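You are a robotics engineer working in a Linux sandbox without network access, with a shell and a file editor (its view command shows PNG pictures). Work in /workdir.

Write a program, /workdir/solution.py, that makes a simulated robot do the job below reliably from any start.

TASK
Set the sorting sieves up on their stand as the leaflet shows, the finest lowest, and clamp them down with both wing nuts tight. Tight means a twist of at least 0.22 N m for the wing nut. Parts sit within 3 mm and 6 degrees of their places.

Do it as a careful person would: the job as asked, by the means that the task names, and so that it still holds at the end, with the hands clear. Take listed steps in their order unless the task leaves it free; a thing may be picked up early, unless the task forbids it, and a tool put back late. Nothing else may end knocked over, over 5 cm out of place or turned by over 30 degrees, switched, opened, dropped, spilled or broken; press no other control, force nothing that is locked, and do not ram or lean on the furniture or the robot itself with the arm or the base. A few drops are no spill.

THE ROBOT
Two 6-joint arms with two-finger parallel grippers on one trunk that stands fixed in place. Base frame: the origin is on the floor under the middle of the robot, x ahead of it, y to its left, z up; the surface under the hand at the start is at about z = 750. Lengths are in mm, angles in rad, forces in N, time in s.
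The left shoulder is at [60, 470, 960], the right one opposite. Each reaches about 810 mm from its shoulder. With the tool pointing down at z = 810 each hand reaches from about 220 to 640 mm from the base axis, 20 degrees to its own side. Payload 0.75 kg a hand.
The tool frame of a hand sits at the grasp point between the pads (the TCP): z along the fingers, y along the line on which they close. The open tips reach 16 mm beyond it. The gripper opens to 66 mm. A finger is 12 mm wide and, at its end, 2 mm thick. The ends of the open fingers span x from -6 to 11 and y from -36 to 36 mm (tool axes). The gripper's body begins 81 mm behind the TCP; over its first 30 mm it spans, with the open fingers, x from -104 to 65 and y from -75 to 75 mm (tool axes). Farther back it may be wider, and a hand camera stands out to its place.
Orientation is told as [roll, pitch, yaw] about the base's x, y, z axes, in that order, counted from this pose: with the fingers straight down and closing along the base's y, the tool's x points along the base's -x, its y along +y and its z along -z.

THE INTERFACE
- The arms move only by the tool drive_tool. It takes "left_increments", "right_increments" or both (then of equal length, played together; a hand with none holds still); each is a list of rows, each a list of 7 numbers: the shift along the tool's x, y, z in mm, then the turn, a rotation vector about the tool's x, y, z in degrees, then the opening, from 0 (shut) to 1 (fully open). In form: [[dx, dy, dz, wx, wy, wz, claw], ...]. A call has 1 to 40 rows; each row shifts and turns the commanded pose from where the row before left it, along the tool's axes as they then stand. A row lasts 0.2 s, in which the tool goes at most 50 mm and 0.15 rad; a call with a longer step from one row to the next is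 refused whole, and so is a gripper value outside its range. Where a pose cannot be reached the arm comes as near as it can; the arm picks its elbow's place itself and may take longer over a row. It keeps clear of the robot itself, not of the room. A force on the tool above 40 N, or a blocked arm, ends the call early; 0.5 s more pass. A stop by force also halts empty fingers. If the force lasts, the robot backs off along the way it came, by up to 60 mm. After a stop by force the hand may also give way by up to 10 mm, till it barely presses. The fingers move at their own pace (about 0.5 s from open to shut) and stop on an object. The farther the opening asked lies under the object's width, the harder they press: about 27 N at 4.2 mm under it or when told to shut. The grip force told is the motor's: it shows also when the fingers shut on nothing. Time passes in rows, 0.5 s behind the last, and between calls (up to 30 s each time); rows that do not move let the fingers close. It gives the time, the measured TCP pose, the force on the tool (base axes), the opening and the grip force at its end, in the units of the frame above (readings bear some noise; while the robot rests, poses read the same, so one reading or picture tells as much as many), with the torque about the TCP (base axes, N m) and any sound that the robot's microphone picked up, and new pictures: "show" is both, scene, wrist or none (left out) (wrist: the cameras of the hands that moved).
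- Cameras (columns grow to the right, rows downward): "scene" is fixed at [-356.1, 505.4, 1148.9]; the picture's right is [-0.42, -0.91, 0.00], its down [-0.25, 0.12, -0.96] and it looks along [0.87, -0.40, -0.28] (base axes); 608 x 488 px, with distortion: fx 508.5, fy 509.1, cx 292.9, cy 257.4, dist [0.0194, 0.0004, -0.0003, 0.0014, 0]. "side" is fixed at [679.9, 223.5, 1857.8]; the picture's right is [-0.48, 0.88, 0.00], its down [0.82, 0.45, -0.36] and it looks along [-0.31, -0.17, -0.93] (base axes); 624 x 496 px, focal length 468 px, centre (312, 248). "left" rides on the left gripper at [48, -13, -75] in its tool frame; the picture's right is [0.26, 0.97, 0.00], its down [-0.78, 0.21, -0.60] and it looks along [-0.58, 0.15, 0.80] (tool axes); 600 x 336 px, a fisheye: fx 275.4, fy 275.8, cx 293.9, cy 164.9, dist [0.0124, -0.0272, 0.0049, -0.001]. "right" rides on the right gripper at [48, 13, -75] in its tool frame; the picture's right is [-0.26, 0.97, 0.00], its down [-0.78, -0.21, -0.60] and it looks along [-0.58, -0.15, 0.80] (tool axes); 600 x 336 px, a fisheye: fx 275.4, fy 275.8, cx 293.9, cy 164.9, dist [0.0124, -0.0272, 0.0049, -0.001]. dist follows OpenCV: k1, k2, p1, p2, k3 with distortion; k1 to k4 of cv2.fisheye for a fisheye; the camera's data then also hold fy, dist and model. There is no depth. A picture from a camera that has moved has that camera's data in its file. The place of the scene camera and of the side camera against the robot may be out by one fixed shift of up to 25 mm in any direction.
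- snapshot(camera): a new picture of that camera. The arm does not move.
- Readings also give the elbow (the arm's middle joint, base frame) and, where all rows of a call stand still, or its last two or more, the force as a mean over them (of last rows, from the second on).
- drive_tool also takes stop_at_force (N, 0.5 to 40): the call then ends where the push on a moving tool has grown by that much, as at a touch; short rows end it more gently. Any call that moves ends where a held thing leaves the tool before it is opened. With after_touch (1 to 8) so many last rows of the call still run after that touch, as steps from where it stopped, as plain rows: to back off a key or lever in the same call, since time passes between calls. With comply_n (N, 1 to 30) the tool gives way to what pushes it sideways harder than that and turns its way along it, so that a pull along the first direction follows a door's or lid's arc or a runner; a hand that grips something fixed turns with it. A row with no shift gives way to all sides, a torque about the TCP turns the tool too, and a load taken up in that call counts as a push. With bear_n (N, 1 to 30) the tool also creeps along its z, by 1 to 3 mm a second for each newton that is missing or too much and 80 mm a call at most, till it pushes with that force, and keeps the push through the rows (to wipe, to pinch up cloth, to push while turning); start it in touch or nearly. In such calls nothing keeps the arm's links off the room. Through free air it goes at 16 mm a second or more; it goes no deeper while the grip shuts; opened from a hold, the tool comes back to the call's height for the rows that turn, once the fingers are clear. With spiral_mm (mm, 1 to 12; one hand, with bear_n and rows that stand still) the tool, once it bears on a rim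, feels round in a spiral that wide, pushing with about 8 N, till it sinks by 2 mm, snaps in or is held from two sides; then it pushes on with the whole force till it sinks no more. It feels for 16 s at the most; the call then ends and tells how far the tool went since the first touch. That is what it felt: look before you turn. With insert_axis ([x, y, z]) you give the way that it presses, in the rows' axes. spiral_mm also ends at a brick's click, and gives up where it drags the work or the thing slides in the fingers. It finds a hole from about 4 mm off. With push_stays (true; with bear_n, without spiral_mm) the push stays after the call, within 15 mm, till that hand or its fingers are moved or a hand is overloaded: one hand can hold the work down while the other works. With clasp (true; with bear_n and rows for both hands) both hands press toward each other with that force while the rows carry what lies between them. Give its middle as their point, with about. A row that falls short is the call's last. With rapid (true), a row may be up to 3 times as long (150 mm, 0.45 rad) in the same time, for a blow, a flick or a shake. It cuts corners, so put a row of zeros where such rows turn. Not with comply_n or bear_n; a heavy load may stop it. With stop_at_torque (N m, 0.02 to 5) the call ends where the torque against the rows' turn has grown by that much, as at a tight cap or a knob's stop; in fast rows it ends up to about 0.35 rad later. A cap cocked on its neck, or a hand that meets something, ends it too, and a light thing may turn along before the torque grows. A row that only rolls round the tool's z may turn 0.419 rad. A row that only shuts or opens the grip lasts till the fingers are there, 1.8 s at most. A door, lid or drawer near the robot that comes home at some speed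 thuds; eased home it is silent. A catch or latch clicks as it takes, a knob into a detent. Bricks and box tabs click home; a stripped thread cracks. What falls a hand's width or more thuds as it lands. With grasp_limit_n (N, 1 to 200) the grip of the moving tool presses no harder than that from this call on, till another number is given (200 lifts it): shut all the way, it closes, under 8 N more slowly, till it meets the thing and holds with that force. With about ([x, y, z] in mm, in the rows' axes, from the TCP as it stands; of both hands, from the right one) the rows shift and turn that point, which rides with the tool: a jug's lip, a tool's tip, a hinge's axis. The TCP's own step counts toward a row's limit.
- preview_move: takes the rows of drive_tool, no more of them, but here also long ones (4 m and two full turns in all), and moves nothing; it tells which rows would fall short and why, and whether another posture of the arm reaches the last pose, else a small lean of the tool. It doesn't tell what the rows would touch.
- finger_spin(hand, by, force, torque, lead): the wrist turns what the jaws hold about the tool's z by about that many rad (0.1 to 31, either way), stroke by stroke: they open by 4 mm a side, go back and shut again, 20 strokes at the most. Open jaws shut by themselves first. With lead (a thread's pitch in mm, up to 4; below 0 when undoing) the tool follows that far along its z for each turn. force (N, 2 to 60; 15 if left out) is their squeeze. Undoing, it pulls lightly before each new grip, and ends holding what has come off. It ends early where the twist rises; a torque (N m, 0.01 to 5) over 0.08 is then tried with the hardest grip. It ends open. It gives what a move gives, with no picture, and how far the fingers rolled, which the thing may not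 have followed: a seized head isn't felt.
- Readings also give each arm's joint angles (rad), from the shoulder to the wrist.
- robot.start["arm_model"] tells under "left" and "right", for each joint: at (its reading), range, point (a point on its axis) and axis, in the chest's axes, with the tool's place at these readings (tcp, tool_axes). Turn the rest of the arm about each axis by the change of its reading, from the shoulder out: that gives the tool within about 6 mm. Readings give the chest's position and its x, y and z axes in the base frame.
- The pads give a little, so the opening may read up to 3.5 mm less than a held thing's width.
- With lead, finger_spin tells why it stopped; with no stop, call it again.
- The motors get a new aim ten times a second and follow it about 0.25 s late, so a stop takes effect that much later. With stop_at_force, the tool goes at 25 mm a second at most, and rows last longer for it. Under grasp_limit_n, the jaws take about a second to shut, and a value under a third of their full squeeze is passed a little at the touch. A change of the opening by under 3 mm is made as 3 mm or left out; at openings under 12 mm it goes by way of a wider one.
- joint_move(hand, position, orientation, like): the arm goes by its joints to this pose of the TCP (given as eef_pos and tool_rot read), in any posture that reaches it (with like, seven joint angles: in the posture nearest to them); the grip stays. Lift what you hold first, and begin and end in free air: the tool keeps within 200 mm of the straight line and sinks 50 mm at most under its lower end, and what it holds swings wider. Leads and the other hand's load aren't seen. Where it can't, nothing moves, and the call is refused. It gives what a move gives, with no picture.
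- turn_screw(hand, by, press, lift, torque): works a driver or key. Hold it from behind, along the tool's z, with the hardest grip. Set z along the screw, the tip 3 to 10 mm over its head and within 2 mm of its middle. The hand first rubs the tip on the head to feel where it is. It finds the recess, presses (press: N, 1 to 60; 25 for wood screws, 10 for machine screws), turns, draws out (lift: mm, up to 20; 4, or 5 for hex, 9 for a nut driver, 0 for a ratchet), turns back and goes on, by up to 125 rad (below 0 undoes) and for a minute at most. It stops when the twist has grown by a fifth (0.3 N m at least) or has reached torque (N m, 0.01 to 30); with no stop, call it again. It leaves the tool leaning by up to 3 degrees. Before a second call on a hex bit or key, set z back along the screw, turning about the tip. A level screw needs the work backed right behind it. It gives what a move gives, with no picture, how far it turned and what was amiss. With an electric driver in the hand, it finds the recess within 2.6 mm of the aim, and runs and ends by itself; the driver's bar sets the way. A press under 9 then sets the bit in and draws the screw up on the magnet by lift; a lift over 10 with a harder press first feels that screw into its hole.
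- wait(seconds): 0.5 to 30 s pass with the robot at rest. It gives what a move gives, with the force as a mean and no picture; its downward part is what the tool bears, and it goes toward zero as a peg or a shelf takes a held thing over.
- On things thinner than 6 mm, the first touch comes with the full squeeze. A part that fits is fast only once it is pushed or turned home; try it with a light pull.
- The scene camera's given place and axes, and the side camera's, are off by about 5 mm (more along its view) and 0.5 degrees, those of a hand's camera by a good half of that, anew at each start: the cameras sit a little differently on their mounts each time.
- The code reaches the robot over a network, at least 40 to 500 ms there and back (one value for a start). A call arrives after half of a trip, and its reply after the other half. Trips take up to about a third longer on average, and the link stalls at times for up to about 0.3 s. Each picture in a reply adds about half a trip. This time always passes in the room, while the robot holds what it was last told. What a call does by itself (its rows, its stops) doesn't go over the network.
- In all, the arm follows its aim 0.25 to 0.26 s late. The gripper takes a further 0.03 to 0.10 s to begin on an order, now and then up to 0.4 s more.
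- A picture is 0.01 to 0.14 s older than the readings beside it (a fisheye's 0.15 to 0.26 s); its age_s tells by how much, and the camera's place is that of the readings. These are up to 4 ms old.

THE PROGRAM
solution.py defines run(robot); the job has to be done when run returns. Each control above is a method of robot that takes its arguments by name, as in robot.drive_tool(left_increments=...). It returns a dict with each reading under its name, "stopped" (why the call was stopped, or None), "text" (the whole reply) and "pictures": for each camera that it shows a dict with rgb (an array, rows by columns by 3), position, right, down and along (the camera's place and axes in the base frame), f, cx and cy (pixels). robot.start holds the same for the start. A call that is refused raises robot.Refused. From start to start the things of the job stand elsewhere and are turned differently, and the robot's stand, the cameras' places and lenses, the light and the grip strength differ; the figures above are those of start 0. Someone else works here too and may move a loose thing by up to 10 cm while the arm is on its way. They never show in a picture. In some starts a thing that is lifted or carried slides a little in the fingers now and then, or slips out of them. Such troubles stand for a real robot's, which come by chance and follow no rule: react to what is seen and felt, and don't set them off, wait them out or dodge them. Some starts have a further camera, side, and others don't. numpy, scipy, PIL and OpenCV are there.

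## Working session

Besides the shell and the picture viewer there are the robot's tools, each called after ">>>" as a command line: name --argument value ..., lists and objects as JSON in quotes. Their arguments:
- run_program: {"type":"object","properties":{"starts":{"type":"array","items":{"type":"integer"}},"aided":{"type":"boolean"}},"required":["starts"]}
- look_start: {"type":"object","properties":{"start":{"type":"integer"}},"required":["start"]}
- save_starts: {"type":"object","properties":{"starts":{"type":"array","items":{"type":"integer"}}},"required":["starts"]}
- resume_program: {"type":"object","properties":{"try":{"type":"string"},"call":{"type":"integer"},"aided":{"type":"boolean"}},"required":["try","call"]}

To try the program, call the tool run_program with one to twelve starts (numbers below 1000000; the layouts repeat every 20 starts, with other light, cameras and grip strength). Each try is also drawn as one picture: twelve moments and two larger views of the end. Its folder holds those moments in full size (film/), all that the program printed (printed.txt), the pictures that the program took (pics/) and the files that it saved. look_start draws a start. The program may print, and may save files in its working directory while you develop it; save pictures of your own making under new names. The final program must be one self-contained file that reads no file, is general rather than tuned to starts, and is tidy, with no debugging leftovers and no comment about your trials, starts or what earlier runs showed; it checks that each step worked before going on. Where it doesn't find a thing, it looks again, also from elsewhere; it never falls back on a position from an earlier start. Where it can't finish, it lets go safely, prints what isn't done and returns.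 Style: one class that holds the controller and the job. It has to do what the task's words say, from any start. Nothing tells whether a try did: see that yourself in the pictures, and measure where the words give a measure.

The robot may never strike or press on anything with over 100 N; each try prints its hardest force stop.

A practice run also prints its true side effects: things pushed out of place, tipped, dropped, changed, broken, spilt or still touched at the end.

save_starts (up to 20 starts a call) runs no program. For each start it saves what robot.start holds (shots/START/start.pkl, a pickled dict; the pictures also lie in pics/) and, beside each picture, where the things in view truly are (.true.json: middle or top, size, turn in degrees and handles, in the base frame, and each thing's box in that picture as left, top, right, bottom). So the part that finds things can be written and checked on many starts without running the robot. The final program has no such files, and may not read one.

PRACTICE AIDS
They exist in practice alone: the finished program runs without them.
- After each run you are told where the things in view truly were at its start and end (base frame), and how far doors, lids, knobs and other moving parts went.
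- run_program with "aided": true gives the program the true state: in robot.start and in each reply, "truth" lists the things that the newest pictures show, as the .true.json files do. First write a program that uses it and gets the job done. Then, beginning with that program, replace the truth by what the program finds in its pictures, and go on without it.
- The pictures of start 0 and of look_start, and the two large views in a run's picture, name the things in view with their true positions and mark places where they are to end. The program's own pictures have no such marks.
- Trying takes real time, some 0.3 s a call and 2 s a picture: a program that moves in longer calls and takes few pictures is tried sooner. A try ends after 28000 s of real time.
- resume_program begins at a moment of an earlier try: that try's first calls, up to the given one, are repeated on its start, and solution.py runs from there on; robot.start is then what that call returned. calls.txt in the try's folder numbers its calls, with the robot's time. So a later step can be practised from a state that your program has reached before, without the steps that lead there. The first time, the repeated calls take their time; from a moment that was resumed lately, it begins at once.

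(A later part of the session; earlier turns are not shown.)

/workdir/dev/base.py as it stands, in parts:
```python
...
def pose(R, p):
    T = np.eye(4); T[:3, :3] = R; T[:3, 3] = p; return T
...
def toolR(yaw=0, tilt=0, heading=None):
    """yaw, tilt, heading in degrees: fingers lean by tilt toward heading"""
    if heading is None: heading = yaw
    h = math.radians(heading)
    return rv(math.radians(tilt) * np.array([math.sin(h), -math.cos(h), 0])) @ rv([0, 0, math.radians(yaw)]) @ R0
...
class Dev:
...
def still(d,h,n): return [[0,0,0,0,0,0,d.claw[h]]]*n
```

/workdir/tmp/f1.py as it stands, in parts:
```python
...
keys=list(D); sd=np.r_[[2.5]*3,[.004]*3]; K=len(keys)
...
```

View /workdir/start0/pics/000_scene.png

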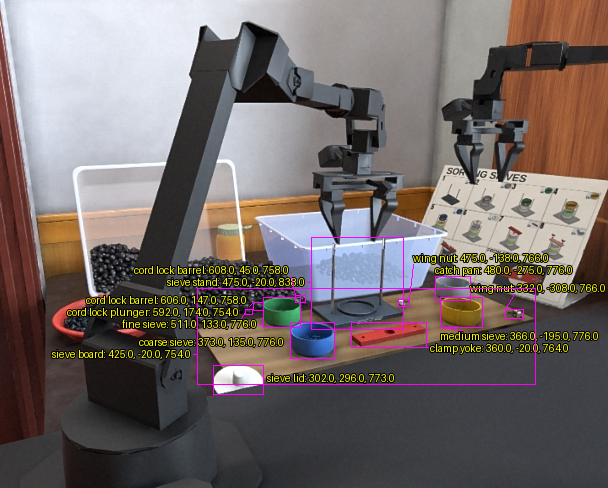

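View /workdir/runs/003_start19/film.png

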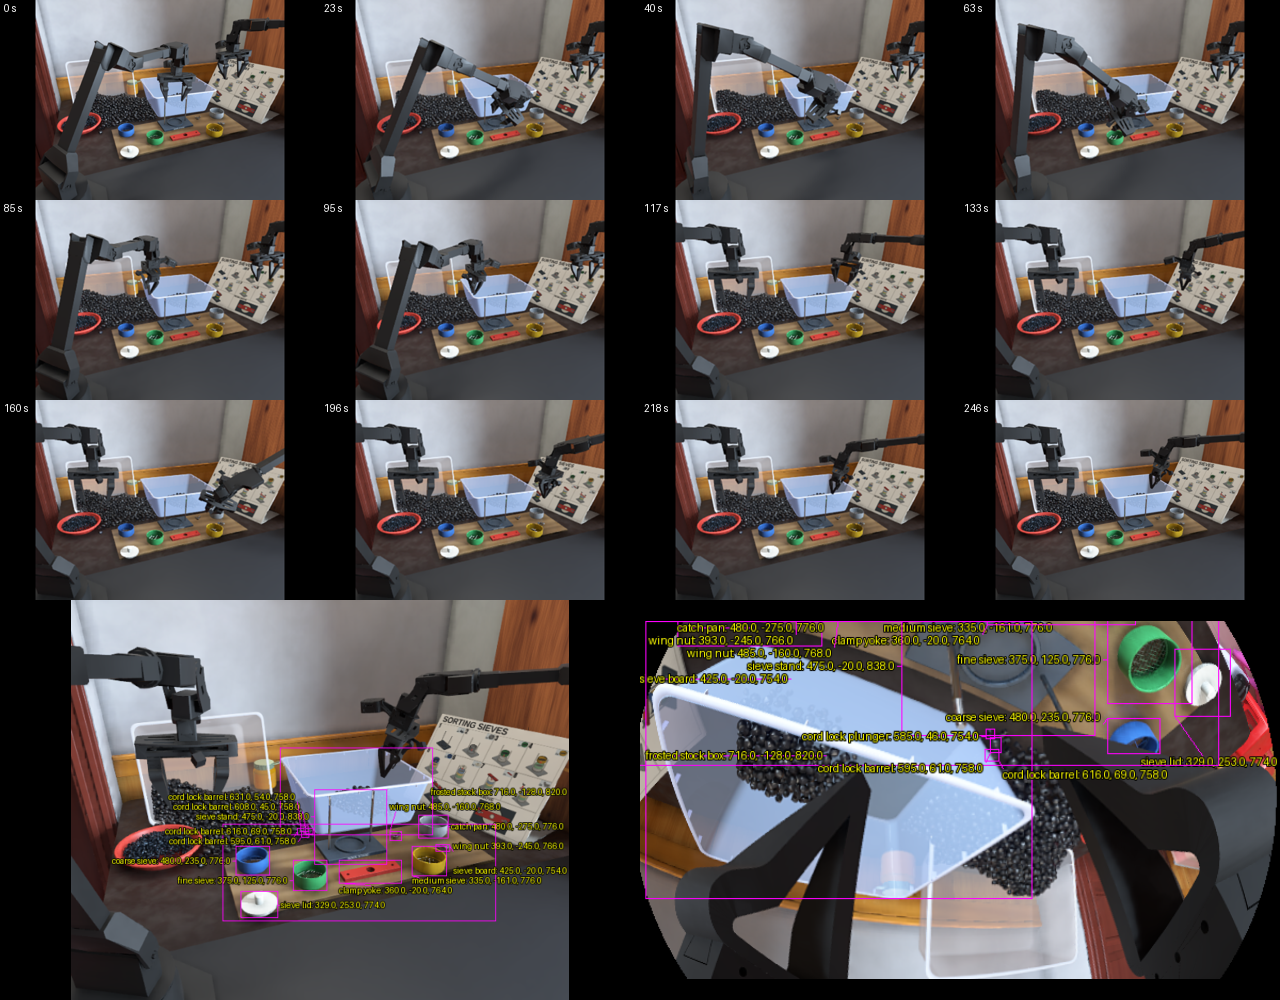

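```bash
cd /workdir && cat tmp/tr.py; python3 -c "
import json,glob
for f in sorted(glob.glob('shots/19/pics/*.true.json')):
    print(f); print(open(f).read()[:3500])
" | head -150; cat dev/e2.py; ls runs/003_start19 runs/003_start19/film
```

```text
import json,glob,pickle
def truth(i):
    out=[]
    for f in glob.glob(f'shots/{i}/pics/*.true.json'):
        for t in json.load(open(f))['things']:
            t=dict(t); t.pop('box',None)
            if t not in out: out.append(t)
    return out
if __name__=='__main__':
  names=set()
  for i in range(20):
    for t in truth(i): names.add(t['name'])
  print(names)
  for n in ['sieve stand','sieve board','catch pan','fine sieve','medium sieve','coarse sieve','sieve lid','clamp yoke','wing nut']:
    print(n)
    for i in range(20):
        print('  ',i,' | '.join(f"{[int(v) for v in t['centre']]} {[int(v) for v in t['size']] if i<1 else ''} y{t['yaw']:.0f} t{t['tilt']}" for t in truth(i) if t['name']==n), end=';' if n!='wing nut' else '\n')
    print(set(tuple(t['size']) for i in range(20) for t in truth(i) if t['name']==n))
shots/19/pics/000_left.true.json
{"time_s": 0.0, "things": [{"name": "catch pan", "centre": [480.0, -275.0, 776.0], "size": [77.0, 77.0, 34.0], "yaw": -90.0, "tilt": 0, "foot_top_z": [759.0, 793.0], "box": [16, 79, 69, 141]}, {"name": "fine sieve", "centre": [375.0, 125.0, 776.0], "size": [77.0, 77.0, 34.0], "yaw": -65.0, "tilt": 0, "foot_top_z": [759.0, 793.0], "box": [313, 29, 395, 111]}, {"name": "medium sieve", "centre": [335.0, -161.0, 776.0], "size": [77.0, 77.0, 34.0], "yaw": 87.0, "tilt": 0, "foot_top_z": [759.0, 793.0], "box": [40, -51, 142, 59]}, {"name": "coarse sieve", "centre": [480.0, 235.0, 776.0], "size": [77.0, 77.0, 34.0], "yaw": -15.0, "tilt": 0, "foot_top_z": [759.0, 793.0], "box":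 [375, 131, 433, 170]}, {"name": "sieve lid", "centre": [329.0, 253.0, 774.0], "size": [76.0, 76.0, 30.0], "yaw": 100.0, "tilt": 0, "foot_top_z": [759.0, 789.0], "box": [425, 21, 491, 95]}, {"name": "clamp yoke", "centre": [360.0, -20.0, 764.0], "size": [144.0, 32.0, 10.0], "yaw": -90.0, "tilt": 0, "foot_top_z": [759.0, 769.0], "box": [137, -7, 289, 65]}, {"name": "wing nut", "centre": [485.0, -160.0, 768.0], "size": [35.0, 15.0, 19.0], "yaw": -90.0, "tilt": 0, "foot_top_z": [759.0, 778.0], "box": [92, 111, 116, 124]}, {"name": "wing nut", "centre": [393.0, -245.0, 766.0], "size": [35.0, 15.0, 19.0], "yaw": 58.0, "tilt": 90, "foot_top_z": [759.0, 774.0], "box": [35, 38, 62, 72]}, {"name": "sieve board", "centre": [425.0, -20.0, 754.0], "size": [640.0, 230.0, 9.0], "yaw": -90.0, "tilt": 0, "foot_top_z": [750.0, 759.0], "box": [-12, -61, 495, 180]}, {"name": "sieve stand", "centre": [475.0, -20.0, 838.0], "size": [160.0, 100.0, 158.0], "yaw": -90.0, "tilt": 0, "foot_top_z": [759.0, 917.0], "box": [139, 69, 281, 240]}, {"name": "cord lock barrel", "centre": [595.0, 61.0, 758.0], "size": [15.0, 16.0, 17.0], "yaw": 119.0, "tilt": 90, "foot_top_z": [748.0, 767.0], "box": [256, 190, 268, 203]}, {"name": "cord lock plunger", "centre": [583.0, 120.0, 754.0], "size": [9.0, 9.0, 12.0], "yaw": 10.0, "tilt": 86, "foot_top_z": [748.0, 760.0]}, {"name": "cord lock barrel", "centre": [602.0, 87.0, 758.0], "size": [15.0, 16.0, 17.0], "yaw": -33.0, "tilt": 88, "foot_top_z": [746.0, 769.0], "box": [270, 195, 283, 207]}, {"name": "cord lock plunger", "centre": [584.0, 142.0, 754.0], "size": [9.0, 9.0, 12.0], "yaw": -132.0, "tilt": 86, "foot_top_z": [747.0, 760.0]}, {"name": "cord lock barrel", "centre": [608.0, 45.0, 758.0], "size": [15.0, 16.0, 17.0], "yaw": 121.0, "tilt": 90, "foot_top_z":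 [748.0, 767.0]}, {"name": "cord lock barrel", "centre": [616.0, 69.0, 758.0], "size": [15.0, 16.0, 17.0], "yaw": 16.0, "tilt": 88, "foot_top_z": [747.0, 769.0], "box": [258, 200, 270, 211]}]}
shots/19/pics/000_right.true.json
{"time_s": 0.0, "things": [{"name": "catch pan", "centre": [480.0, -275.0, 776.0], "size": [77.0, 77.0, 34.0], "yaw": -90.0, "tilt": 0, "foot_top_z": [759.0, 793.0], "box": [265, 100, 322, 157]}, {"name": "fine sieve", "centre": [375.0, 125.0, 776.0], "size": [77.0, 77.0, 34.0], "yaw": -65.0, "tilt": 0, "foot_top_z": [759.0, 793.0], "box": [500, -25, 571, 61]}, {"name": "medium sieve", "centre": [335.0, -161.0, 776.0], "size": [77.0, 77.0, 34.0], "yaw": 87.0, "tilt": 0, "foot_top_z": [759.0, 793.0], "box": [319, -30, 394, 41]}, {"name": "coarse sieve", "centre": [480.0, 235.0, 776.0], "size": [77.0, 77.0, 34.0], "yaw": -15.0, "tilt": 0, "foot_top_z": [759.0, 793.0], "box": [548, 46, 593, 110]}, {"name": "sieve lid", "centre": [329.0, 253.0, 774.0], "size": [76.0, 76.0, 30.0], "yaw": 100.0, "tilt": 0, "foot_top_z": [759.0, 789.0], "box": [555, -17, 574, 19]}, {"name": "clamp yoke", "centre": [360.0, -20.0, 764.0], "size": [144.0, 32.0, 10.0], "yaw": -90.0, "tilt": 0, "foot_top_z": [759.0, 769.0], "box": [399, -30, 514, 50]}, {"name": "wing nut", "centre": [485.0, -160.0, 768.0], "size": [35.0, 15.0, 19.0], "yaw": -90.0, "tilt": 0, "foot_top_z": [759.0, 778.0], "box": [362, 103, 378, 118]}, {"name": "wing nut", "centre": [393.0, -245.0, 766.0], "size": [35.0, 15.0, 19.0], "yaw": 58.0, "tilt": 90, "foot_top_z": [759.0, 774.0], "box": [284, 53, 311, 71]}, {"name": "sieve board", "centre": [425.0, -20.0, 754.0], "size": [640.0, 230.0, 9.0], "yaw": -90.0, "tilt": 0, "foot_top_z": [750.0, 759.0], "box": [203, -95, 600, 164]}, {"name": "sieve stand", "centre":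 [475.0, -20.0, 838.0], "size": [160.0, 100.0, 158.0], "yaw": -90.0, "tilt": 0, "foot_top_z": [759.0, 917.0], "box": [405, 30, 556, 136]}, {"name": "cord lock barrel", "centre": [595.0, 61.0, 758.0], "size": [15.0, 16.0, 17.0], "yaw": 119.0, "tilt": 90, "foot_top_z": [748.0, 767.0]}, {"name": "cord lock plunger", "centre": [583.0, 120.0, 754.0], "size": [9.0, 9.0, 12.0], "yaw": 10.0, "tilt": 86, "foot_top_z": [748.0, 760.0], "box": [516, 128, 523, 134]}, {"name": "cord lock barrel", "centre": [602.0, 87.0, 758.0], "size": [15.0, 16.0, 17.0], "yaw": -33.0, "tilt": 88, "foot_top_z": [746.0, 769.0]}, {"name": "cord lock plunger", "centre": [584.0, 142.0, 754.0], "size": [9.0, 9.0, 12.0], "yaw": -132.0, "tilt": 86, "foot_top_z": [747.0, 760.0], "box": [524, 125, 531, 134]}, {"name": "cord lock barrel", "centre": [608.0, 45.0, 758.0], "size": [15.0, 16.0, 17.0], "yaw": 121.0, "tilt": 90, "foot_top_z": [748.0, 767.0]}, {"name": "cord lock barrel", "centre": [616.0, 69.0, 758.0], "size": [15.0, 16.0, 17.0], "yaw": 16.0, "tilt": 88, "foot_top_z": [747.0, 769.0]}]}
shots/19/pics/000_scene.true.json
{"time_s": 0.0, "things": [{"name": "catch pan", "centre": [480.0, -275.0, 776.0], "size": [77.0, 77.0, 34.0], "yaw": -90.0, "tilt": 0, "foot_top_z": [759.0, 793.0], "box": [424, 262, 460, 290]}, {"name": "fine sieve", "centre": [375.0, 125.0, 776.0], "size": [77.0, 77.0, 34.0], "yaw": -65.0, "tilt": 0, "foot_top_z": [759.0, 793.0], "box": [271, 317, 312, 354]}, {"name": "medium sieve", "centre": [335.0, -161.0, 776.0], "size": [77.0, 77.0, 34.0], "yaw": 87.0, "tilt": 0, "foot_top_z": [759.0, 793.0], "box": [416, 300, 458, 336]}, {"name": "coarse sieve", "centre": [480.0, 235.0, 776.0], "size": [77.0, 77.0, 34.0], "yaw": -15.0, "tilt": 0, "foot_top_z": [759.0, 793.0], "box": [201, 300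, 242, 335]}, {"name": "sieve lid", "centre": [329.0, 253.0, 774.0], "size": [76.0, 76.0, 30.0], "yaw": 100.0, "tilt": 0, "foot_top_z": [759.0, 789.0], "box": [207, 355, 252, 387]}, {"name": "clamp yoke", "centre": [360.0, -20.0, 764.0], "size": [144.0, 32.0, 10.0], "yaw": -90.0, "tilt": 0, "foot_top_z": [759.0, 769.0], "box": [327, 317, 403, 345]}, {"name": "wing nut", "centre": [485.0, -160.0, 768.0], "size": [35.0, 15.0, 19.0], "yaw": -90.0, "tilt": 0, "foot_top_z": [759.0, 778.0], "box": [389, 282, 403, 293]}, {"name": "wing nut", "centre": [393.0, -245.0, 766.0], "size": [35.0, 15.0, 19.0], "yaw": 58.0, "tilt": 90, "foot_top_z": [759.0, 774.0], "box": [445, 298, 462, 306]}, {"name": "sieve board", "centre": [425.0, -20.0, 754.0], "size": [640.0, 230.0, 9.0], "yaw": -90.0, "tilt": 0, "foot_top_z": [750.0, 759.0], "box": [185, 273, 518, 391]}, {"name": "sieve stand", "centre": [475.0, -20.0, 838.0], "size": [160.0, 100.0, 158.0], "yaw": -90.0, "tilt": 0, "foot_top_z": [759.0, 917.0], "box": [297, 232, 385, 322]}, {"name": "cord lock barrel", "centre": [595.0, 61.0, 758.0], "size": [15.0, 16.0, 17.0], "yaw": 119.0, "tilt": 90, "foot_top_z": [748.0, 767.0], "box": [281, 282, 290, 289]}, {"name": "cord lock plunger", "centre": [583.0, 120.0, 754.0], "size": [9.0, 9.0, 12.0], "yaw": 10.0, "tilt": 86, "foot_top_z": [748.0, 760.0]}, {"name": "cord lock barrel", "centre": [602.0, 87.0, 758.0], "size": [15.0, 16.0, 17.0], "yaw": -33.0, "tilt": 88, "foot_top_z": [746.0, 769.0], "box": [270, 283, 279, 289]}, {"name": "cord lock plunger", "centre": [584.0, 142.0, 754.0], "size": [9.0, 9.0, 12.0], "yaw": -132.0, "tilt": 86, "foot_top_z": [747.0, 760.0]}, {"name": "cord lock barrel", "centre": [608.0, 45.0, 758.0], "size": [15.0, 16.0, 17.0], "yaw": 121.0, "tilt": 90, "foot_top_z":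 [748.0, 767.0], "box": [286, 278, 295, 285]}, {"name": "cord lock barrel", "centre": [616.0, 69.0, 758.0], "size": [15.0, 16.0, 17.0], "yaw": 16.0, "tilt": 88, "foot_top_z": [747.0, 769.0], "box": [276, 278, 284, 286]}]}
shots/19/pics/000_side.true.json
{"time_s": 0.0, "things": [{"name": "catch pan", "centre": [480.0, -275.0, 776.0], "size": [77.0, 77.0, 34.0], "yaw": -90.0, "tilt": 0, "foot_top_z": [759.0, 793.0], "box": [160, 238, 195, 272]}, {"name": "fine sieve", "centre": [375.0, 125.0, 776.0], "size": [77.0, 77.0, 34.0], "yaw": -65.0, "tilt": 0, "foot_top_z": [759.0, 793.0], "box": [334, 265, 367, 299]}, {"name": "medium sieve", "centre": [335.0, -161.0, 776.0], "size": [77.0, 77.0, 34.0], "yaw": 87.0, "tilt": 0, "foot_top_z": [759.0, 793.0], "box": [232, 207, 264, 239]}, {"name": "coarse sieve", "centre": [480.0, 235.0, 776.0], "size": [77.0, 77.0, 34.0], "yaw": -15.0, "tilt": 0, "foot_top_z": [759.0, 793.0], "box": [361, 324, 397, 361]}, {"name": "sieve lid", "centre": [329.0, 253.0, 774.0], "size": [76.0, 76.0, 30.0], "yaw": 100.0, "tilt": 0, "foot_top_z": [759.0, 789.0], "box": [392, 272, 424, 304]}, {"name": "clamp yoke", "centre": [360.0, -20.0, 764.0], "size": [144.0, 32.0, 10.0], "yaw": -90.0, "tilt": 0, "foot_top_z": [759.0, 769.0], "box": [267, 238, 326, 273]}, {"name": "wing nut", "centre": [485.0, -160.0, 768.0], "size": [35.0, 15.0, 19.0], "yaw": -90.0, "tilt": 0, "foot_top_z": [759.0, 778.0], "box": [213, 273, 227, 282]}, {"name": "wing nut", "centre": [393.0, -245.0, 766.0], "size": [35.0, 15.0, 19.0], "yaw": 58.0, "tilt": 90, "foot_top_z": [759.0, 774.0], "box": [202, 227, 213, 239]}, {"name": "sieve board", "centre": [425.0, -20.0, 754.0], "size": [640.0, 230.0, 9.0], "yaw": -90.0, "tilt": 0, "foot_top_z": [750.0, 759.0], "box": [144, 194, 428, 382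]}, {"name": "sieve stand", "centre": [475.0, -20.0, 838.0], "size": [160.0, 100.0, 158.0], "yaw": -90.0, "tilt": 0, "foot_top_z": [759.0, 917.0], "box": [235, 262, 316, 330]}, {"name": "cord lock barrel", "centre": [595.0, 61.0, 758.0], "size": [15.0, 16.0, 17.0], "yaw": 119.0, "tilt": 90, "foot_top_z": [748.0, 767.0], "box": [282, 355, 289, 364]}, {"name": "cord lock plunger", "centre": [583.0, 120.0, 754.0], "size": [9.0, 9.0, 12.0], "yaw": 10.0, "tilt": 86, "foot_top_z": [748.0, 760.0]}, {"name": "cord lock barrel", "centre": [602.0, 87.0, 758.0], "size": [15.0, 16.0, 17.0], "yaw": -33.0, "tilt": 88, "foot_top_z": [746.0, 769.0], "box": [290, 362, 299, 372]}, {"name": "cord lock plunger", "centre": [584.0, 142.0, 754.0], "size": [9.0, 9.0, 12.0], "yaw": -132.0, "tilt": 86, "foot_top_z": [747.0, 760.0]}, {"name": "cord lock barrel", "centre": [608.0, 45.0, 758.0], "size": [15.0, 16.0, 17.0], "yaw": 121.0, "tilt": 90, "foot_top_z": [748.0, 767.0], "box": [273, 358, 280, 367]}, {"name": "cord lock barrel", "centre": [616.0, 69.0, 758.0], "size": [15.0, 16.0, 17.0], "yaw": 16.0, "tilt": 88, "foot_top_z": [747.0, 769.0], "box": [280, 366, 289, 374]}]}
def run(robot):
    d = Dev(robot)
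    tr = {t['name']: t for t in robot.start['truth']}
    S = np.array(tr['sieve stand']['centre'])
    rng = np.random.default_rng(int(S[0]+S[1]+1000))
    d.log.append(dict(tag='start', cam='left', pic=robot.start['pictures']['left'], truth=robot.start['truth'], read={k: v for k, v in d.last.items() if k not in ('pictures', 'truth', 'text')}, cmd=dict(d.cmd)))
    try:
        park = {h: ARM[h].ik(pose(toolR(0, 0), [300, sg * 350, 1030])) for h, sg in (('left', 1), ('right', -1))}
        for h in ARM: d.drive(h, jrows(d, h, [park[h]]))
        for h, sg in (('left', 1), ('right', -1)):
            a = ARM[h]; n = 0
            while n < 24:
                aim = np.array([S[0] + rng.uniform(-90, 0), S[1] + sg * rng.uniform(-20, 200), 760])
                head = math.degrees(math.atan2(aim[1] - a.sh[1], aim[0] - a.sh[0]))
                R = toolR(head + rng.uniform(-100, 100), rng.uniform(0, 40), head + rng.uniform(-60, 60))
                view = R @ np.array([-0.3, 0.08 * sg, 0.95])
                p = aim - view * rng.uniform(200, 330) - R @ [48, -13 * sg, -75]
                q = a.ik(pose(R, p))
                if q is None or q[2] < 0.5 or q[4] < 0.35 or abs(q[5]) > 2.9 or p[2] < 850 or p[2] < 960 and (p[0] > S[0] - 125 or abs(p[1]-S[1]) > 230): continue
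                via = []
                for T in (d.cmd[h], pose(R, p)):
                    T = T.copy(); T[2, 3] = max(T[2, 3], 990); via.append(a.ik(T))
                if via[1] is None: continue
                d.drive(h, jrows(d, h, via + [q], claw=[1, 1, 1, .75, .5, .25, 0.05, 0][n % 8]) + still(d, h, 2))
                d.snap(h, 'cal'); n += 1
            d.drive(h, jrows(d, h, [via[1], park[h]], claw=1))
        h = 'right'; a = ARM[h]
        q = a.ik(pose(toolR(45, 20), [450, -100, 990]))
        d.drive(h, jrows(d, h, [q]))
        steps = []
        for dq in [0, 0, 0, 0, 30, 30, 30, 32, 34, 36, 34, 32, 30, 26, 22, 18, 14, 10, 6, 2, -2, -6, -10, -10, -10, -10, 0, 0, 0]:
            d.drive(h, jrows(d, h, [q + dq / 1000]))
            print('STEP', d.last['t'], dq, (a.q(d.last) - q) * 1000)
        for k in range(4):
            d.drive(h, jrows(d, h, [q + rng.uniform(-.1, .1, 6) * [1, .3, .3, 1, 1, 1]]))
            d.drive(h, jrows(d, h, [q] + [q + (-1) ** i * 0.02 * (1 - i / 10) for i in range(11)]))
            print('DITHER', (a.q(d.last) - q) * 1000, d.last['right_ft_force'])
    finally:
        d.save()
runs/003_start19:
calls.txt
film
film.png
log.pkl
pics
printed.txt
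solution.py

runs/003_start19/film:
00_0s.png
01_23s.png
02_40s.png
03_63s.png
04_85s.png
05_95s.png
06_117s.png
07_133s.png
08_160s.png
09_196s.png
10_218s.png
11_246s.png
```

```bash
cd /workdir && grep -h -E "STEP|DITHER" runs/003_start19/printed.txt | cut -c1-120; head -5 runs/003_start19/calls.txt | cut -c1-300; cat tmp/f1.py; python3 -c "
import pickle
l=pickle.load(open('runs/003_start19/log.pkl','rb'))
print(l[3]['read']); print({k:v for k,v in l[3]['pic'].items() if k!='rgb'})
s=pickle.load(open('shots/19/start.pkl','rb')); print(s.keys()); print(s['arm_model']['right']['range'])
"; ls -la --time-style=full-iso runs/003_start*/log.pkl runs/003_start*/solution.py
```

```text
STEP 205.3 0 [-3.26 -4.93  6.2  -4.55  9.03  5.53]
STEP 206.1 0 [-3.26 -4.93  6.2  -4.55  9.03  5.53]
STEP 206.9 0 [-3.26 -4.93  6.2  -4.55  9.03  5.53]
STEP 207.7 0 [-3.26 -2.93  4.2  -4.55  9.03  5.53]
STEP 208.7 30 [22.74 29.07 13.2  25.45 35.03 17.53]
STEP 209.4 30 [22.74 29.07 13.2  25.45 37.03 17.53]
STEP 210.2 30 [22.74 29.07 13.2  25.45 37.03 17.53]
STEP 211.0 32 [26.74 29.07 21.2  25.45 37.03 30.53]
STEP 211.8 34 [28.74 30.07 23.2  25.45 38.03 30.53]
STEP 212.6 36 [31.74 34.07 25.2  28.45 40.03 33.53]
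STEP 213.4 34 [31.74 36.07 25.2  30.45 47.03 33.53]
STEP 214.1 32 [31.74 36.07 25.2  26.45 45.03 35.53]
STEP 214.9 30 [31.74 36.07 25.2  26.45 35.03 35.53]
STEP 215.7 26 [29.74 36.07 25.2  26.45 33.03 33.53]
STEP 216.5 22 [26.74 36.07 16.2  21.45 37.03 30.53]
STEP 217.3 18 [22.74 36.07 16.2  16.45 26.03 26.53]
STEP 218.1 14 [17.74 36.07 15.2  16.45 23.03 21.53]
STEP 218.8 10 [14.74 32.07 13.2   7.45 19.03 17.53]
STEP 219.6 6 [12.74 30.07  4.2   4.45 18.03 17.53]
STEP 220.4 2 [ 7.74 27.07  2.2   2.45 14.03 12.53]
STEP 221.2 -2 [ 5.74 23.07 -2.8  -8.55 11.03 10.53]
STEP 222.0 -6 [ 1.74 20.07 -5.8  -9.55  9.03  5.53]
STEP 222.8 -10 [-5.26 11.07 -9.8  -9.55 -1.97 -1.47]
STEP 223.6 -10 [ -5.26   9.07  -9.8  -11.55  -2.97  -1.47]
STEP 224.4 -10 [ -5.26   8.07  -9.8  -11.55  -2.97  -1.47]
STEP 225.2 -10 [ -5.26   8.07  -9.8  -11.55  -2.97  -1.47]
STEP 226.0 0 [-3.26  8.07 -9.8  -8.55  5.03  0.53]
STEP 226.8 0 [-3.26  8.07 -9.8  -8.55  5.03  0.53]
STEP 227.5 0 [-3.26  8.07 -9.8  -8.55  5.03  0.53]
DITHER [ 0.74  8.07 -2.8  -2.55  2.03  2.53] [2.9, 3.2, 0.3]
DITHER [ 0.74  8.07 -5.8  -4.55 11.03  2.53] [-0.3, -0.5, 0.1]
DITHER [-1.26  8.07 -4.8  -2.55  5.03  2.53] [-0.7, -0.1, -0.3]
DITHER [ 0.74 11.07 -5.8  -2.55  4.03  2.53] [4.5, 4.3, 0.8]
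1 2.8 s drive_tool
2 4.4 s drive_tool
3 8.8 s drive_tool
4 8.8 s snapshot
5 11.7 s drive_tool
import sys; sys.path.insert(0,'/workdir/dev')
from fit0 import *
np.set_printoptions(precision=2,suppress=True,linewidth=170)
D=dict(xn=7.3,xf=-1.5,zn=15.5,zf=14.5,t0=1.,y0=0.,xn1=17.,xf1=-16.5,yi=7.,yo=26.)
def smp(D,T,w):
    s=Record(**D); P=[];O=[]
    for sd in (-1,1):
        f=lambda x,y,z: np.array([x,sd*(w/2+y),z]); mid=f(2,8,-15)
        L=[(f(s.xn,s.y0+s.t0,s.zn),f(s.xn1,s.yo,-37),np.linspace(.02,.7,25))]
        if w>30: L+=[(f(s.xn,s.y0,s.zn),f(s.xf,s.y0,s.zf),np.linspace(.1,.9,10)),(f(s.xf,s.y0,s.zf),f(s.xf1,s.yi,-37),np.linspace(.02,.9,25))]
        for a,b,t in L:
            p=a+np.outer(t,b-a); o=unit(np.cross(b-a,T[:3,3]-p)); o*=np.sign(((p-mid)*o).sum(1))[:,None]; P.append(p);O.append(o)
    return np.vstack(P),np.vstack(O)
V=[]
for i in range(20):
    s=pickle.load(open(f'shots/{i}/start.pkl','rb'))
    for h in HANDS: V.append(Record(cs=[(Cam(s['pictures'][h]),66)],h=h,T=mount(SIDE[h]),n=i))
for r in ('003_start8','003_start19','003_start13'):
    log=pickle.load(open(f'runs/{r}/log.pkl','rb'))
    for h in HANDS:
        cs=[]
        for w in (66,50,33,16):
            ls=[l for l in log if l['cam']==h and abs(l['read'][h+'_grip_width']-w)<(.1 if w==66 else 1)]; c=Cam(ls[0]['pic']); c.rgb=np.mean([l['pic']['rgb'] for l in ls],0); cs.append((c,np.mean([l['read'][h+'_grip_width'] for l in ls])))
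        V.append(Record(cs=cs,h=h,T=mount(SIDE[h]),n=r))
G=np.array(list(itertools.product(*[np.arange(-7,7.1,.5)]*3)))
for v in V:
    for _ in range(2):
        p,o=smp(D,v.T,66); uv,n,g,pr=profiles(v.cs[0][0],v.T,p,o,45); e=strength(pr); e=gaussian_filter1d(e/(e+6),1.5,axis=1); e-=gaussian_filter1d(e,6,axis=1)
        sc=e[np.arange(len(p)),np.clip(np.rint(-G@g.T).astype(int)+45,0,90)].sum(1); v.T=shifted(v.T,G[sc.argmax()])
keys=list(D); sd=np.r_[[2.5]*3,[.004]*3]; K=len(keys)
for sig in (4,3,3,2,2,1.5,1,1,.7,.7,.7,.7):
    A=np.eye(K)*.01; b=np.zeros(K); back=[]
    for v in V:
        rows=[]
        for c,w in v.cs:
            p,o=smp(D,v.T,w); uv,n,g,pr=profiles(c,v.T,p,o,10); r,wt=pick(strength(pr),sig*1.5); W=wt/(1+(r/sig)**2)**2
            Jg=np.stack([((smp(dict(D,**{k:D[k]+1e-5}),v.T,w)[0]-p)*g).sum(1)/1e-5 for k in keys],1); rows.append((r,W,Jg,-np.c_[g,np.cross(p-v.T[:3,3],g)]))
        r,W,Jg,J=[np.concatenate(x) for x in zip(*rows)]; v.good=(abs(r)<1).mean()
        Hi=np.linalg.inv(J.T@(J*W[:,None])+np.diag(sd**-2)*4); B=J.T@(Jg*W[:,None]); bc=J.T@(W*r)-4*gap(mount(SIDE[v.h]),v.T)/sd**2
        if v.good>.7 or sig>2: A+=Jg.T@(Jg*W[:,None])-B.T@Hi@B; b+=Jg.T@(W*r)-B.T@Hi@bc
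        back.append((v,Hi,B,bc))
    x=np.linalg.solve(A,b)
    for j,k in enumerate(keys): D[k]+=x[j]
    for v,Hi,B,bc in back: v.T=nudged(v.T,Hi@(bc-B@x))
print({k:round(float(x),2) for k,x in D.items()}); print(np.array([v.good for v in V]))
for h in HANDS:
    g=np.array([gap(mount(SIDE[h]),v.T) for v in V[:40] if v.h==h and v.good>.7])*[1,1,1,1e3,1e3,1e3]; print(h,len(g),g.mean(0),g.std(0),abs(g).max(0))
for v in V[40:]: print(v.n,v.h,gap(mount(SIDE[v.h]),v.T)*[1,1,1,1e3,1e3,1e3])
{'stopped': None, 't': 17.4, 'left_eef_pos': [335.1, 15.1, 946.6], 'left_tool_rot': [-0.398, -0.396, 1.04], 'left_ft_force': [0.2, -1.0, 2.4], 'left_mean force': [0.53, -1.75, 2.97], 'left_moment': [0.09, 0.17, -0.06], 'left_grip_width': 66.0, 'left_grasp_force': 0.1, 'left_joint angles': [1.223, 0.578, 0.0, 1.203, -0.567, 1.323, 2.314], 'left_elbow': [133.1, 269.1, 1179.0], 'right_eef_pos': [300.3, -348.8, 1030.9], 'right_tool_rot': [0.003, 0.0, 0.0], 'right_ft_force': [4.2, 2.5, 0.6], 'right_mean force': [2.92, 2.21, 1.35], 'right_moment': [-0.01, 0.05, -0.1], 'right_grip_width': 66.0, 'right_grasp_force': 0.0, 'right_joint angles': [0.464, -0.291, 0.0, 1.976, 0.003, 1.457, 0.463], 'right_elbow': [33.9, -482.9, 1264.0], "left joints allow a turn about the tool's z of": [5.236, -0.698], 'chest position': [-0.0, -0.0, 959.8], 'chest axes': [[1.0, 0.0, 0.0], [0.0, 1.0, 0.0], [0.0, 0.0, 1.0]]}
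{'position': array([281.7, -38.5, 996.5]), 'right': array([-0.8158,  0.3727, -0.4423]), 'down': array([-0.0916,  0.6719,  0.735 ]), 'along': array([ 0.5711,  0.64  , -0.514 ]), 'f': 275.4, 'cx': 293.9, 'cy': 164.9, 'fy': 275.8, 'dist': array([ 0.0124, -0.0272,  0.0049, -0.001 ]), 'model': 'fisheye', 'age_s': 0.188}
dict_keys(['stopped', 'text', 't', 'left_eef_pos', 'left_tool_rot', 'left_ft_force', 'left_moment', 'left_grip_width', 'left_grasp_force', 'left_joint angles', 'left_elbow', 'right_eef_pos', 'right_tool_rot', 'right_ft_force', 'right_moment', 'right_grip_width', 'right_grasp_force', 'right_joint angles', 'right_elbow', 'chest position', 'chest axes', 'pictures', 'arm_model'])
[[-3.05433, 3.05433], [-1.81514, 1.22173], [0.0, 0.0], [0.03491, 3.10669], [-3.05433, 3.05433], [-1.8326, 2.19911], [-3.05433, 3.05433]]
-rw-r--r-- 1 agent agent 29845145 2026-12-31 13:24:31.764965186 +0000 runs/003_start13/log.pkl
-rw-r--r-- 1 agent agent     7748 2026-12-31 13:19:48.834239096 +0000 runs/003_start13/solution.py
-rw-r--r-- 1 agent agent 29845333 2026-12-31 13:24:43.552964682 +0000 runs/003_start19/log.pkl
-rw-r--r-- 1 agent agent     7748 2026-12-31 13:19:48.697796807 +0000 runs/003_start19/solution.py
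-rw-r--r-- 1 agent agent 29842900 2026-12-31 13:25:22.204963031 +0000 runs/003_start8/log.pkl
-rw-r--r-- 1 agent agent     7748 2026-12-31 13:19:48.696360794 +0000 runs/003_start8/solution.py
```

```bash
cd /workdir && cat > dev/e3.py <<'EOF'
def run(robot):
    d = Dev(robot); rng = np.random.default_rng(0); L = []
    H = ('left', 'right')
    def both(Ts, tag, extra=0, **kw):
        rows = {h: d.rows(h, Ts[h], 30, 0.12) for h in Ts}
        n = max(len(r) for r in rows.values()) + extra
        t = time.time()
        d.last = robot.drive_tool(**{h + '_increments': rows[h] + still(d, h, n - len(rows[h])) for h in Ts}, **kw)
        L.append(dict(tag=tag, wall=time.time() - t, n=n, cmd={k: v.copy() for k, v in d.cmd.items()}, read={k: v for k, v in d.last.items() if k not in ('pictures', 'truth')}))
        return d.last
    try:
        base = {'left': pose(toolR(-45, 25), [475, 100, 980]), 'right': pose(toolR(45, 5), [400, -200, 900])}
        d.claw = {h: 0.0 for h in H}
        both(base, 'go')
        sh = lambda v: {h: pose(base[h][:3, :3], base[h][:3, 3] + v) for h in H}
        for i in range(20): both(sh([0.02 * (i % 2), 0, 0]), 'tiny')
        for i in range(10): both(sh([0.02 * (i % 2), 0, 0]), 'tiny+', 2)
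        for ax in range(3):
            for s in list(range(0, 12)) + list(range(12, -12, -1)) + list(range(-12, 1)):
                both(sh(np.eye(3)[ax] * s * (0.7 if ax < 2 else 1.3)), f'ramp{ax}')
        for k in range(20):
            both(sh([20, 20, 30]), 'away'); both(base, 'back', k % 2 * 3)
        # press on the table at the right front
        T = pose(toolR(20, 0), [270, -400, 820])
        both({'right': T}, 'go')
        for z in list(range(810, 715, -3)):
            r = both({'right': pose(T[:3, :3], [270, -400, z])}, 'press', 2)
            if r['right_ft_force'][2] > 25 or r['stopped']: break
        for z in range(z, 810, 3): both({'right': pose(T[:3, :3], [270, -400, z])}, 'release', 2)
        r = both({'right': pose(T[:3, :3], [270, -400, 720])}, 'stopf', stop_at_force=6); print(r['text'])
        for i in range(3): r = both({'right': d.cmd['right']}, 'after', 1)
        for i in range(12): r = both({'right': pose(T[:3, :3], d.cmd['right'][:3, 3] + [0, 0, 3])}, 'up', 1)
        r = both({'right': d.cmd['right']}, 'bear', 25, bear_n=5); print(r['text'])
        for i in range(3): r = both({'right': d.cmd['right']}, 'after', 1)
        for i in range(12): r = both({'right': pose(T[:3, :3], d.cmd['right'][:3, 3] + [0, 0, 3])}, 'up', 1)
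    finally:
        pickle.dump(L, open('L.pkl', 'wb'))
EOF
cat dev/base.py dev/e3.py > solution.py
```

```text
(no output)
```

>>> run_program --starts '[19]' --aided true

```text
start 19: the program ran to its end; ended at 273 s after 286 calls; force stops 0; side effects: none; picture: runs/004_start19/film.png
truly, at the start (base frame, mm): catch pan middle [480.0, -275.0, 776.0], turned -90.0 degrees; fine sieve middle [375.0, 125.0, 776.0], turned -65.0 degrees; medium sieve middle [335.0, -161.0, 776.0], turned 87.0 degrees; coarse sieve middle [480.0, 235.0, 776.0], turned -15.0 degrees; sieve lid middle [329.0, 253.0, 774.0], turned 100.0 degrees; clamp yoke middle [360.0, -20.0, 764.0], turned -90.0 degrees; wing nut middle [485.0, -160.0, 768.0], turned -90.0 degrees; wing nut middle [393.0, -245.0, 766.0], turned 58.0 degrees; sieve board middle [425.0, -20.0, 754.0], turned -90.0 degrees; sieve stand middle [475.0, -20.0, 838.0], turned -90.0 degrees; cord lock barrel middle [595.0, 61.0, 758.0], turned 119.0 degrees; cord lock plunger middle [583.0, 120.0, 754.0], turned 10.0 degrees; cord lock barrel middle [602.0, 87.0, 758.0], turned -33.0 degrees; cord lock plunger middle [584.0, 142.0, 754.0], turned -132.0 degrees; cord lock barrel middle [608.0, 45.0, 758.0], turned 121.0 degrees; cord lock barrel middle [616.0, 69.0, 758.0], turned 16.0 degrees
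truly, at the end (base frame, mm): catch pan middle [480.0, -275.0, 776.0], turned -90.0 degrees; fine sieve middle [375.0, 125.0, 776.0], turned -65.0 degrees; medium sieve middle [335.0, -161.0, 776.0], turned 87.0 degrees; coarse sieve middle [480.0, 235.0, 776.0], turned -15.0 degrees; sieve lid middle [329.0, 253.0, 774.0], turned 100.0 degrees; clamp yoke middle [360.0, -20.0, 764.0], turned -90.0 degrees; wing nut middle [485.0, -160.0, 768.0], turned -90.0 degrees; wing nut middle [393.0, -245.0, 766.0], turned 58.0 degrees; sieve stand middle [475.0, -20.0, 838.0], turned -90.0 degrees; cord lock plunger middle [583.0, 120.0, 754.0], turned 10.0 degrees; cord lock plunger middle [586.0, 96.0, 754.0], turned 163.0 degrees; cord lock plunger middle [584.0, 142.0, 754.0], turned -132.0 degrees; cord lock barrel middle [595.0, 61.0, 758.0], turned 119.0 degrees; cord lock barrel middle [602.0, 87.0, 758.0], turned -33.0 degrees; cord lock plunger middle [585.0, 46.0, 754.0], turned -74.0 degrees; cord lock plunger middle [598.0, 112.0, 754.0], turned 68.0 degrees
t: 237.7
left_eef_pos: [474.6, 100.4, 978.6]
left_tool_rot: [-0.002, -0.434, -0.786]
left_ft_force: [0.1, 1.6, -0.5]
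left_moment: [0.01, 0.01, -0.04]
left_grip_width: 0.0
left_grasp_force: 25.4
left_joint angles: [0.717, 0.417, 0.0, 1.323, 0.038, 0.97, -0.086]
left_elbow: [193.0, 353.9, 1210.2]
right_eef_pos: [275.1, -395.5, 766.2]
right_tool_rot: [0.009, -0.016, 0.349]
right_ft_force: [-2.6, 0.7, 5.7]
right_moment: [-0.02, -0.07, 0.01]
right_grip_width: 0.0
right_grasp_force: 25.5
right_joint angles: [0.325, 0.182, 0.0, 2.578, 0.024, 0.368, -0.047]
right_elbow: [166.9, -433.9, 1244.1]
right joints allow a turn about the tool's z of: [3.142, -2.967]
chest position: [-0.1, 0.1, 959.8]
chest axes: [[1.0, 0.0, 0.0001], [0.0, 1.0, -0.0001], [-0.0001, 0.0001, 1.0]]
stopped in row 2 (right hand): the force on the tool changed by as much as was asked; the commanded pose now lies on the row's line, as far along as the tool got
t: 258.2
left_eef_pos: [474.6, 100.4, 978.4]
left_tool_rot: [-0.002, -0.433, -0.786]
left_ft_force: [0.2, 0.0, 0.5]
left_mean force: [0.16, 0.27, 0.05]
left_moment: [-0.01, -0.01, -0.03]
left_grip_width: 0.0
left_grasp_force: 25.2
left_joint angles: [0.717, 0.417, 0.0, 1.323, 0.038, 0.97, -0.084]
left_elbow: [193.0, 353.9, 1210.2]
right_eef_pos: [276.5, -395.8, 772.6]
right_tool_rot: [0.009, -0.019, 0.349]
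right_ft_force: [-0.1, 1.0, 3.3]
right_mean force: [-1.18, 0.36, 2.37]
right_moment: [-0.05, 0.08, -0.05]
right_grip_width: 0.0
right_grasp_force: 25.6
right_joint angles: [0.323, 0.155, 0.0, 2.574, 0.024, 0.394, -0.049]
right_elbow: [160.0, -436.8, 1246.9]
right joints allow a turn about the tool's z of: [3.142, -2.967]
chest position: [-0.0, -0.0, 959.8]
chest axes: [[1.0, 0.0, 0.0], [0.0, 1.0, 0.0], [0.0, 0.0, 1.0]]
```

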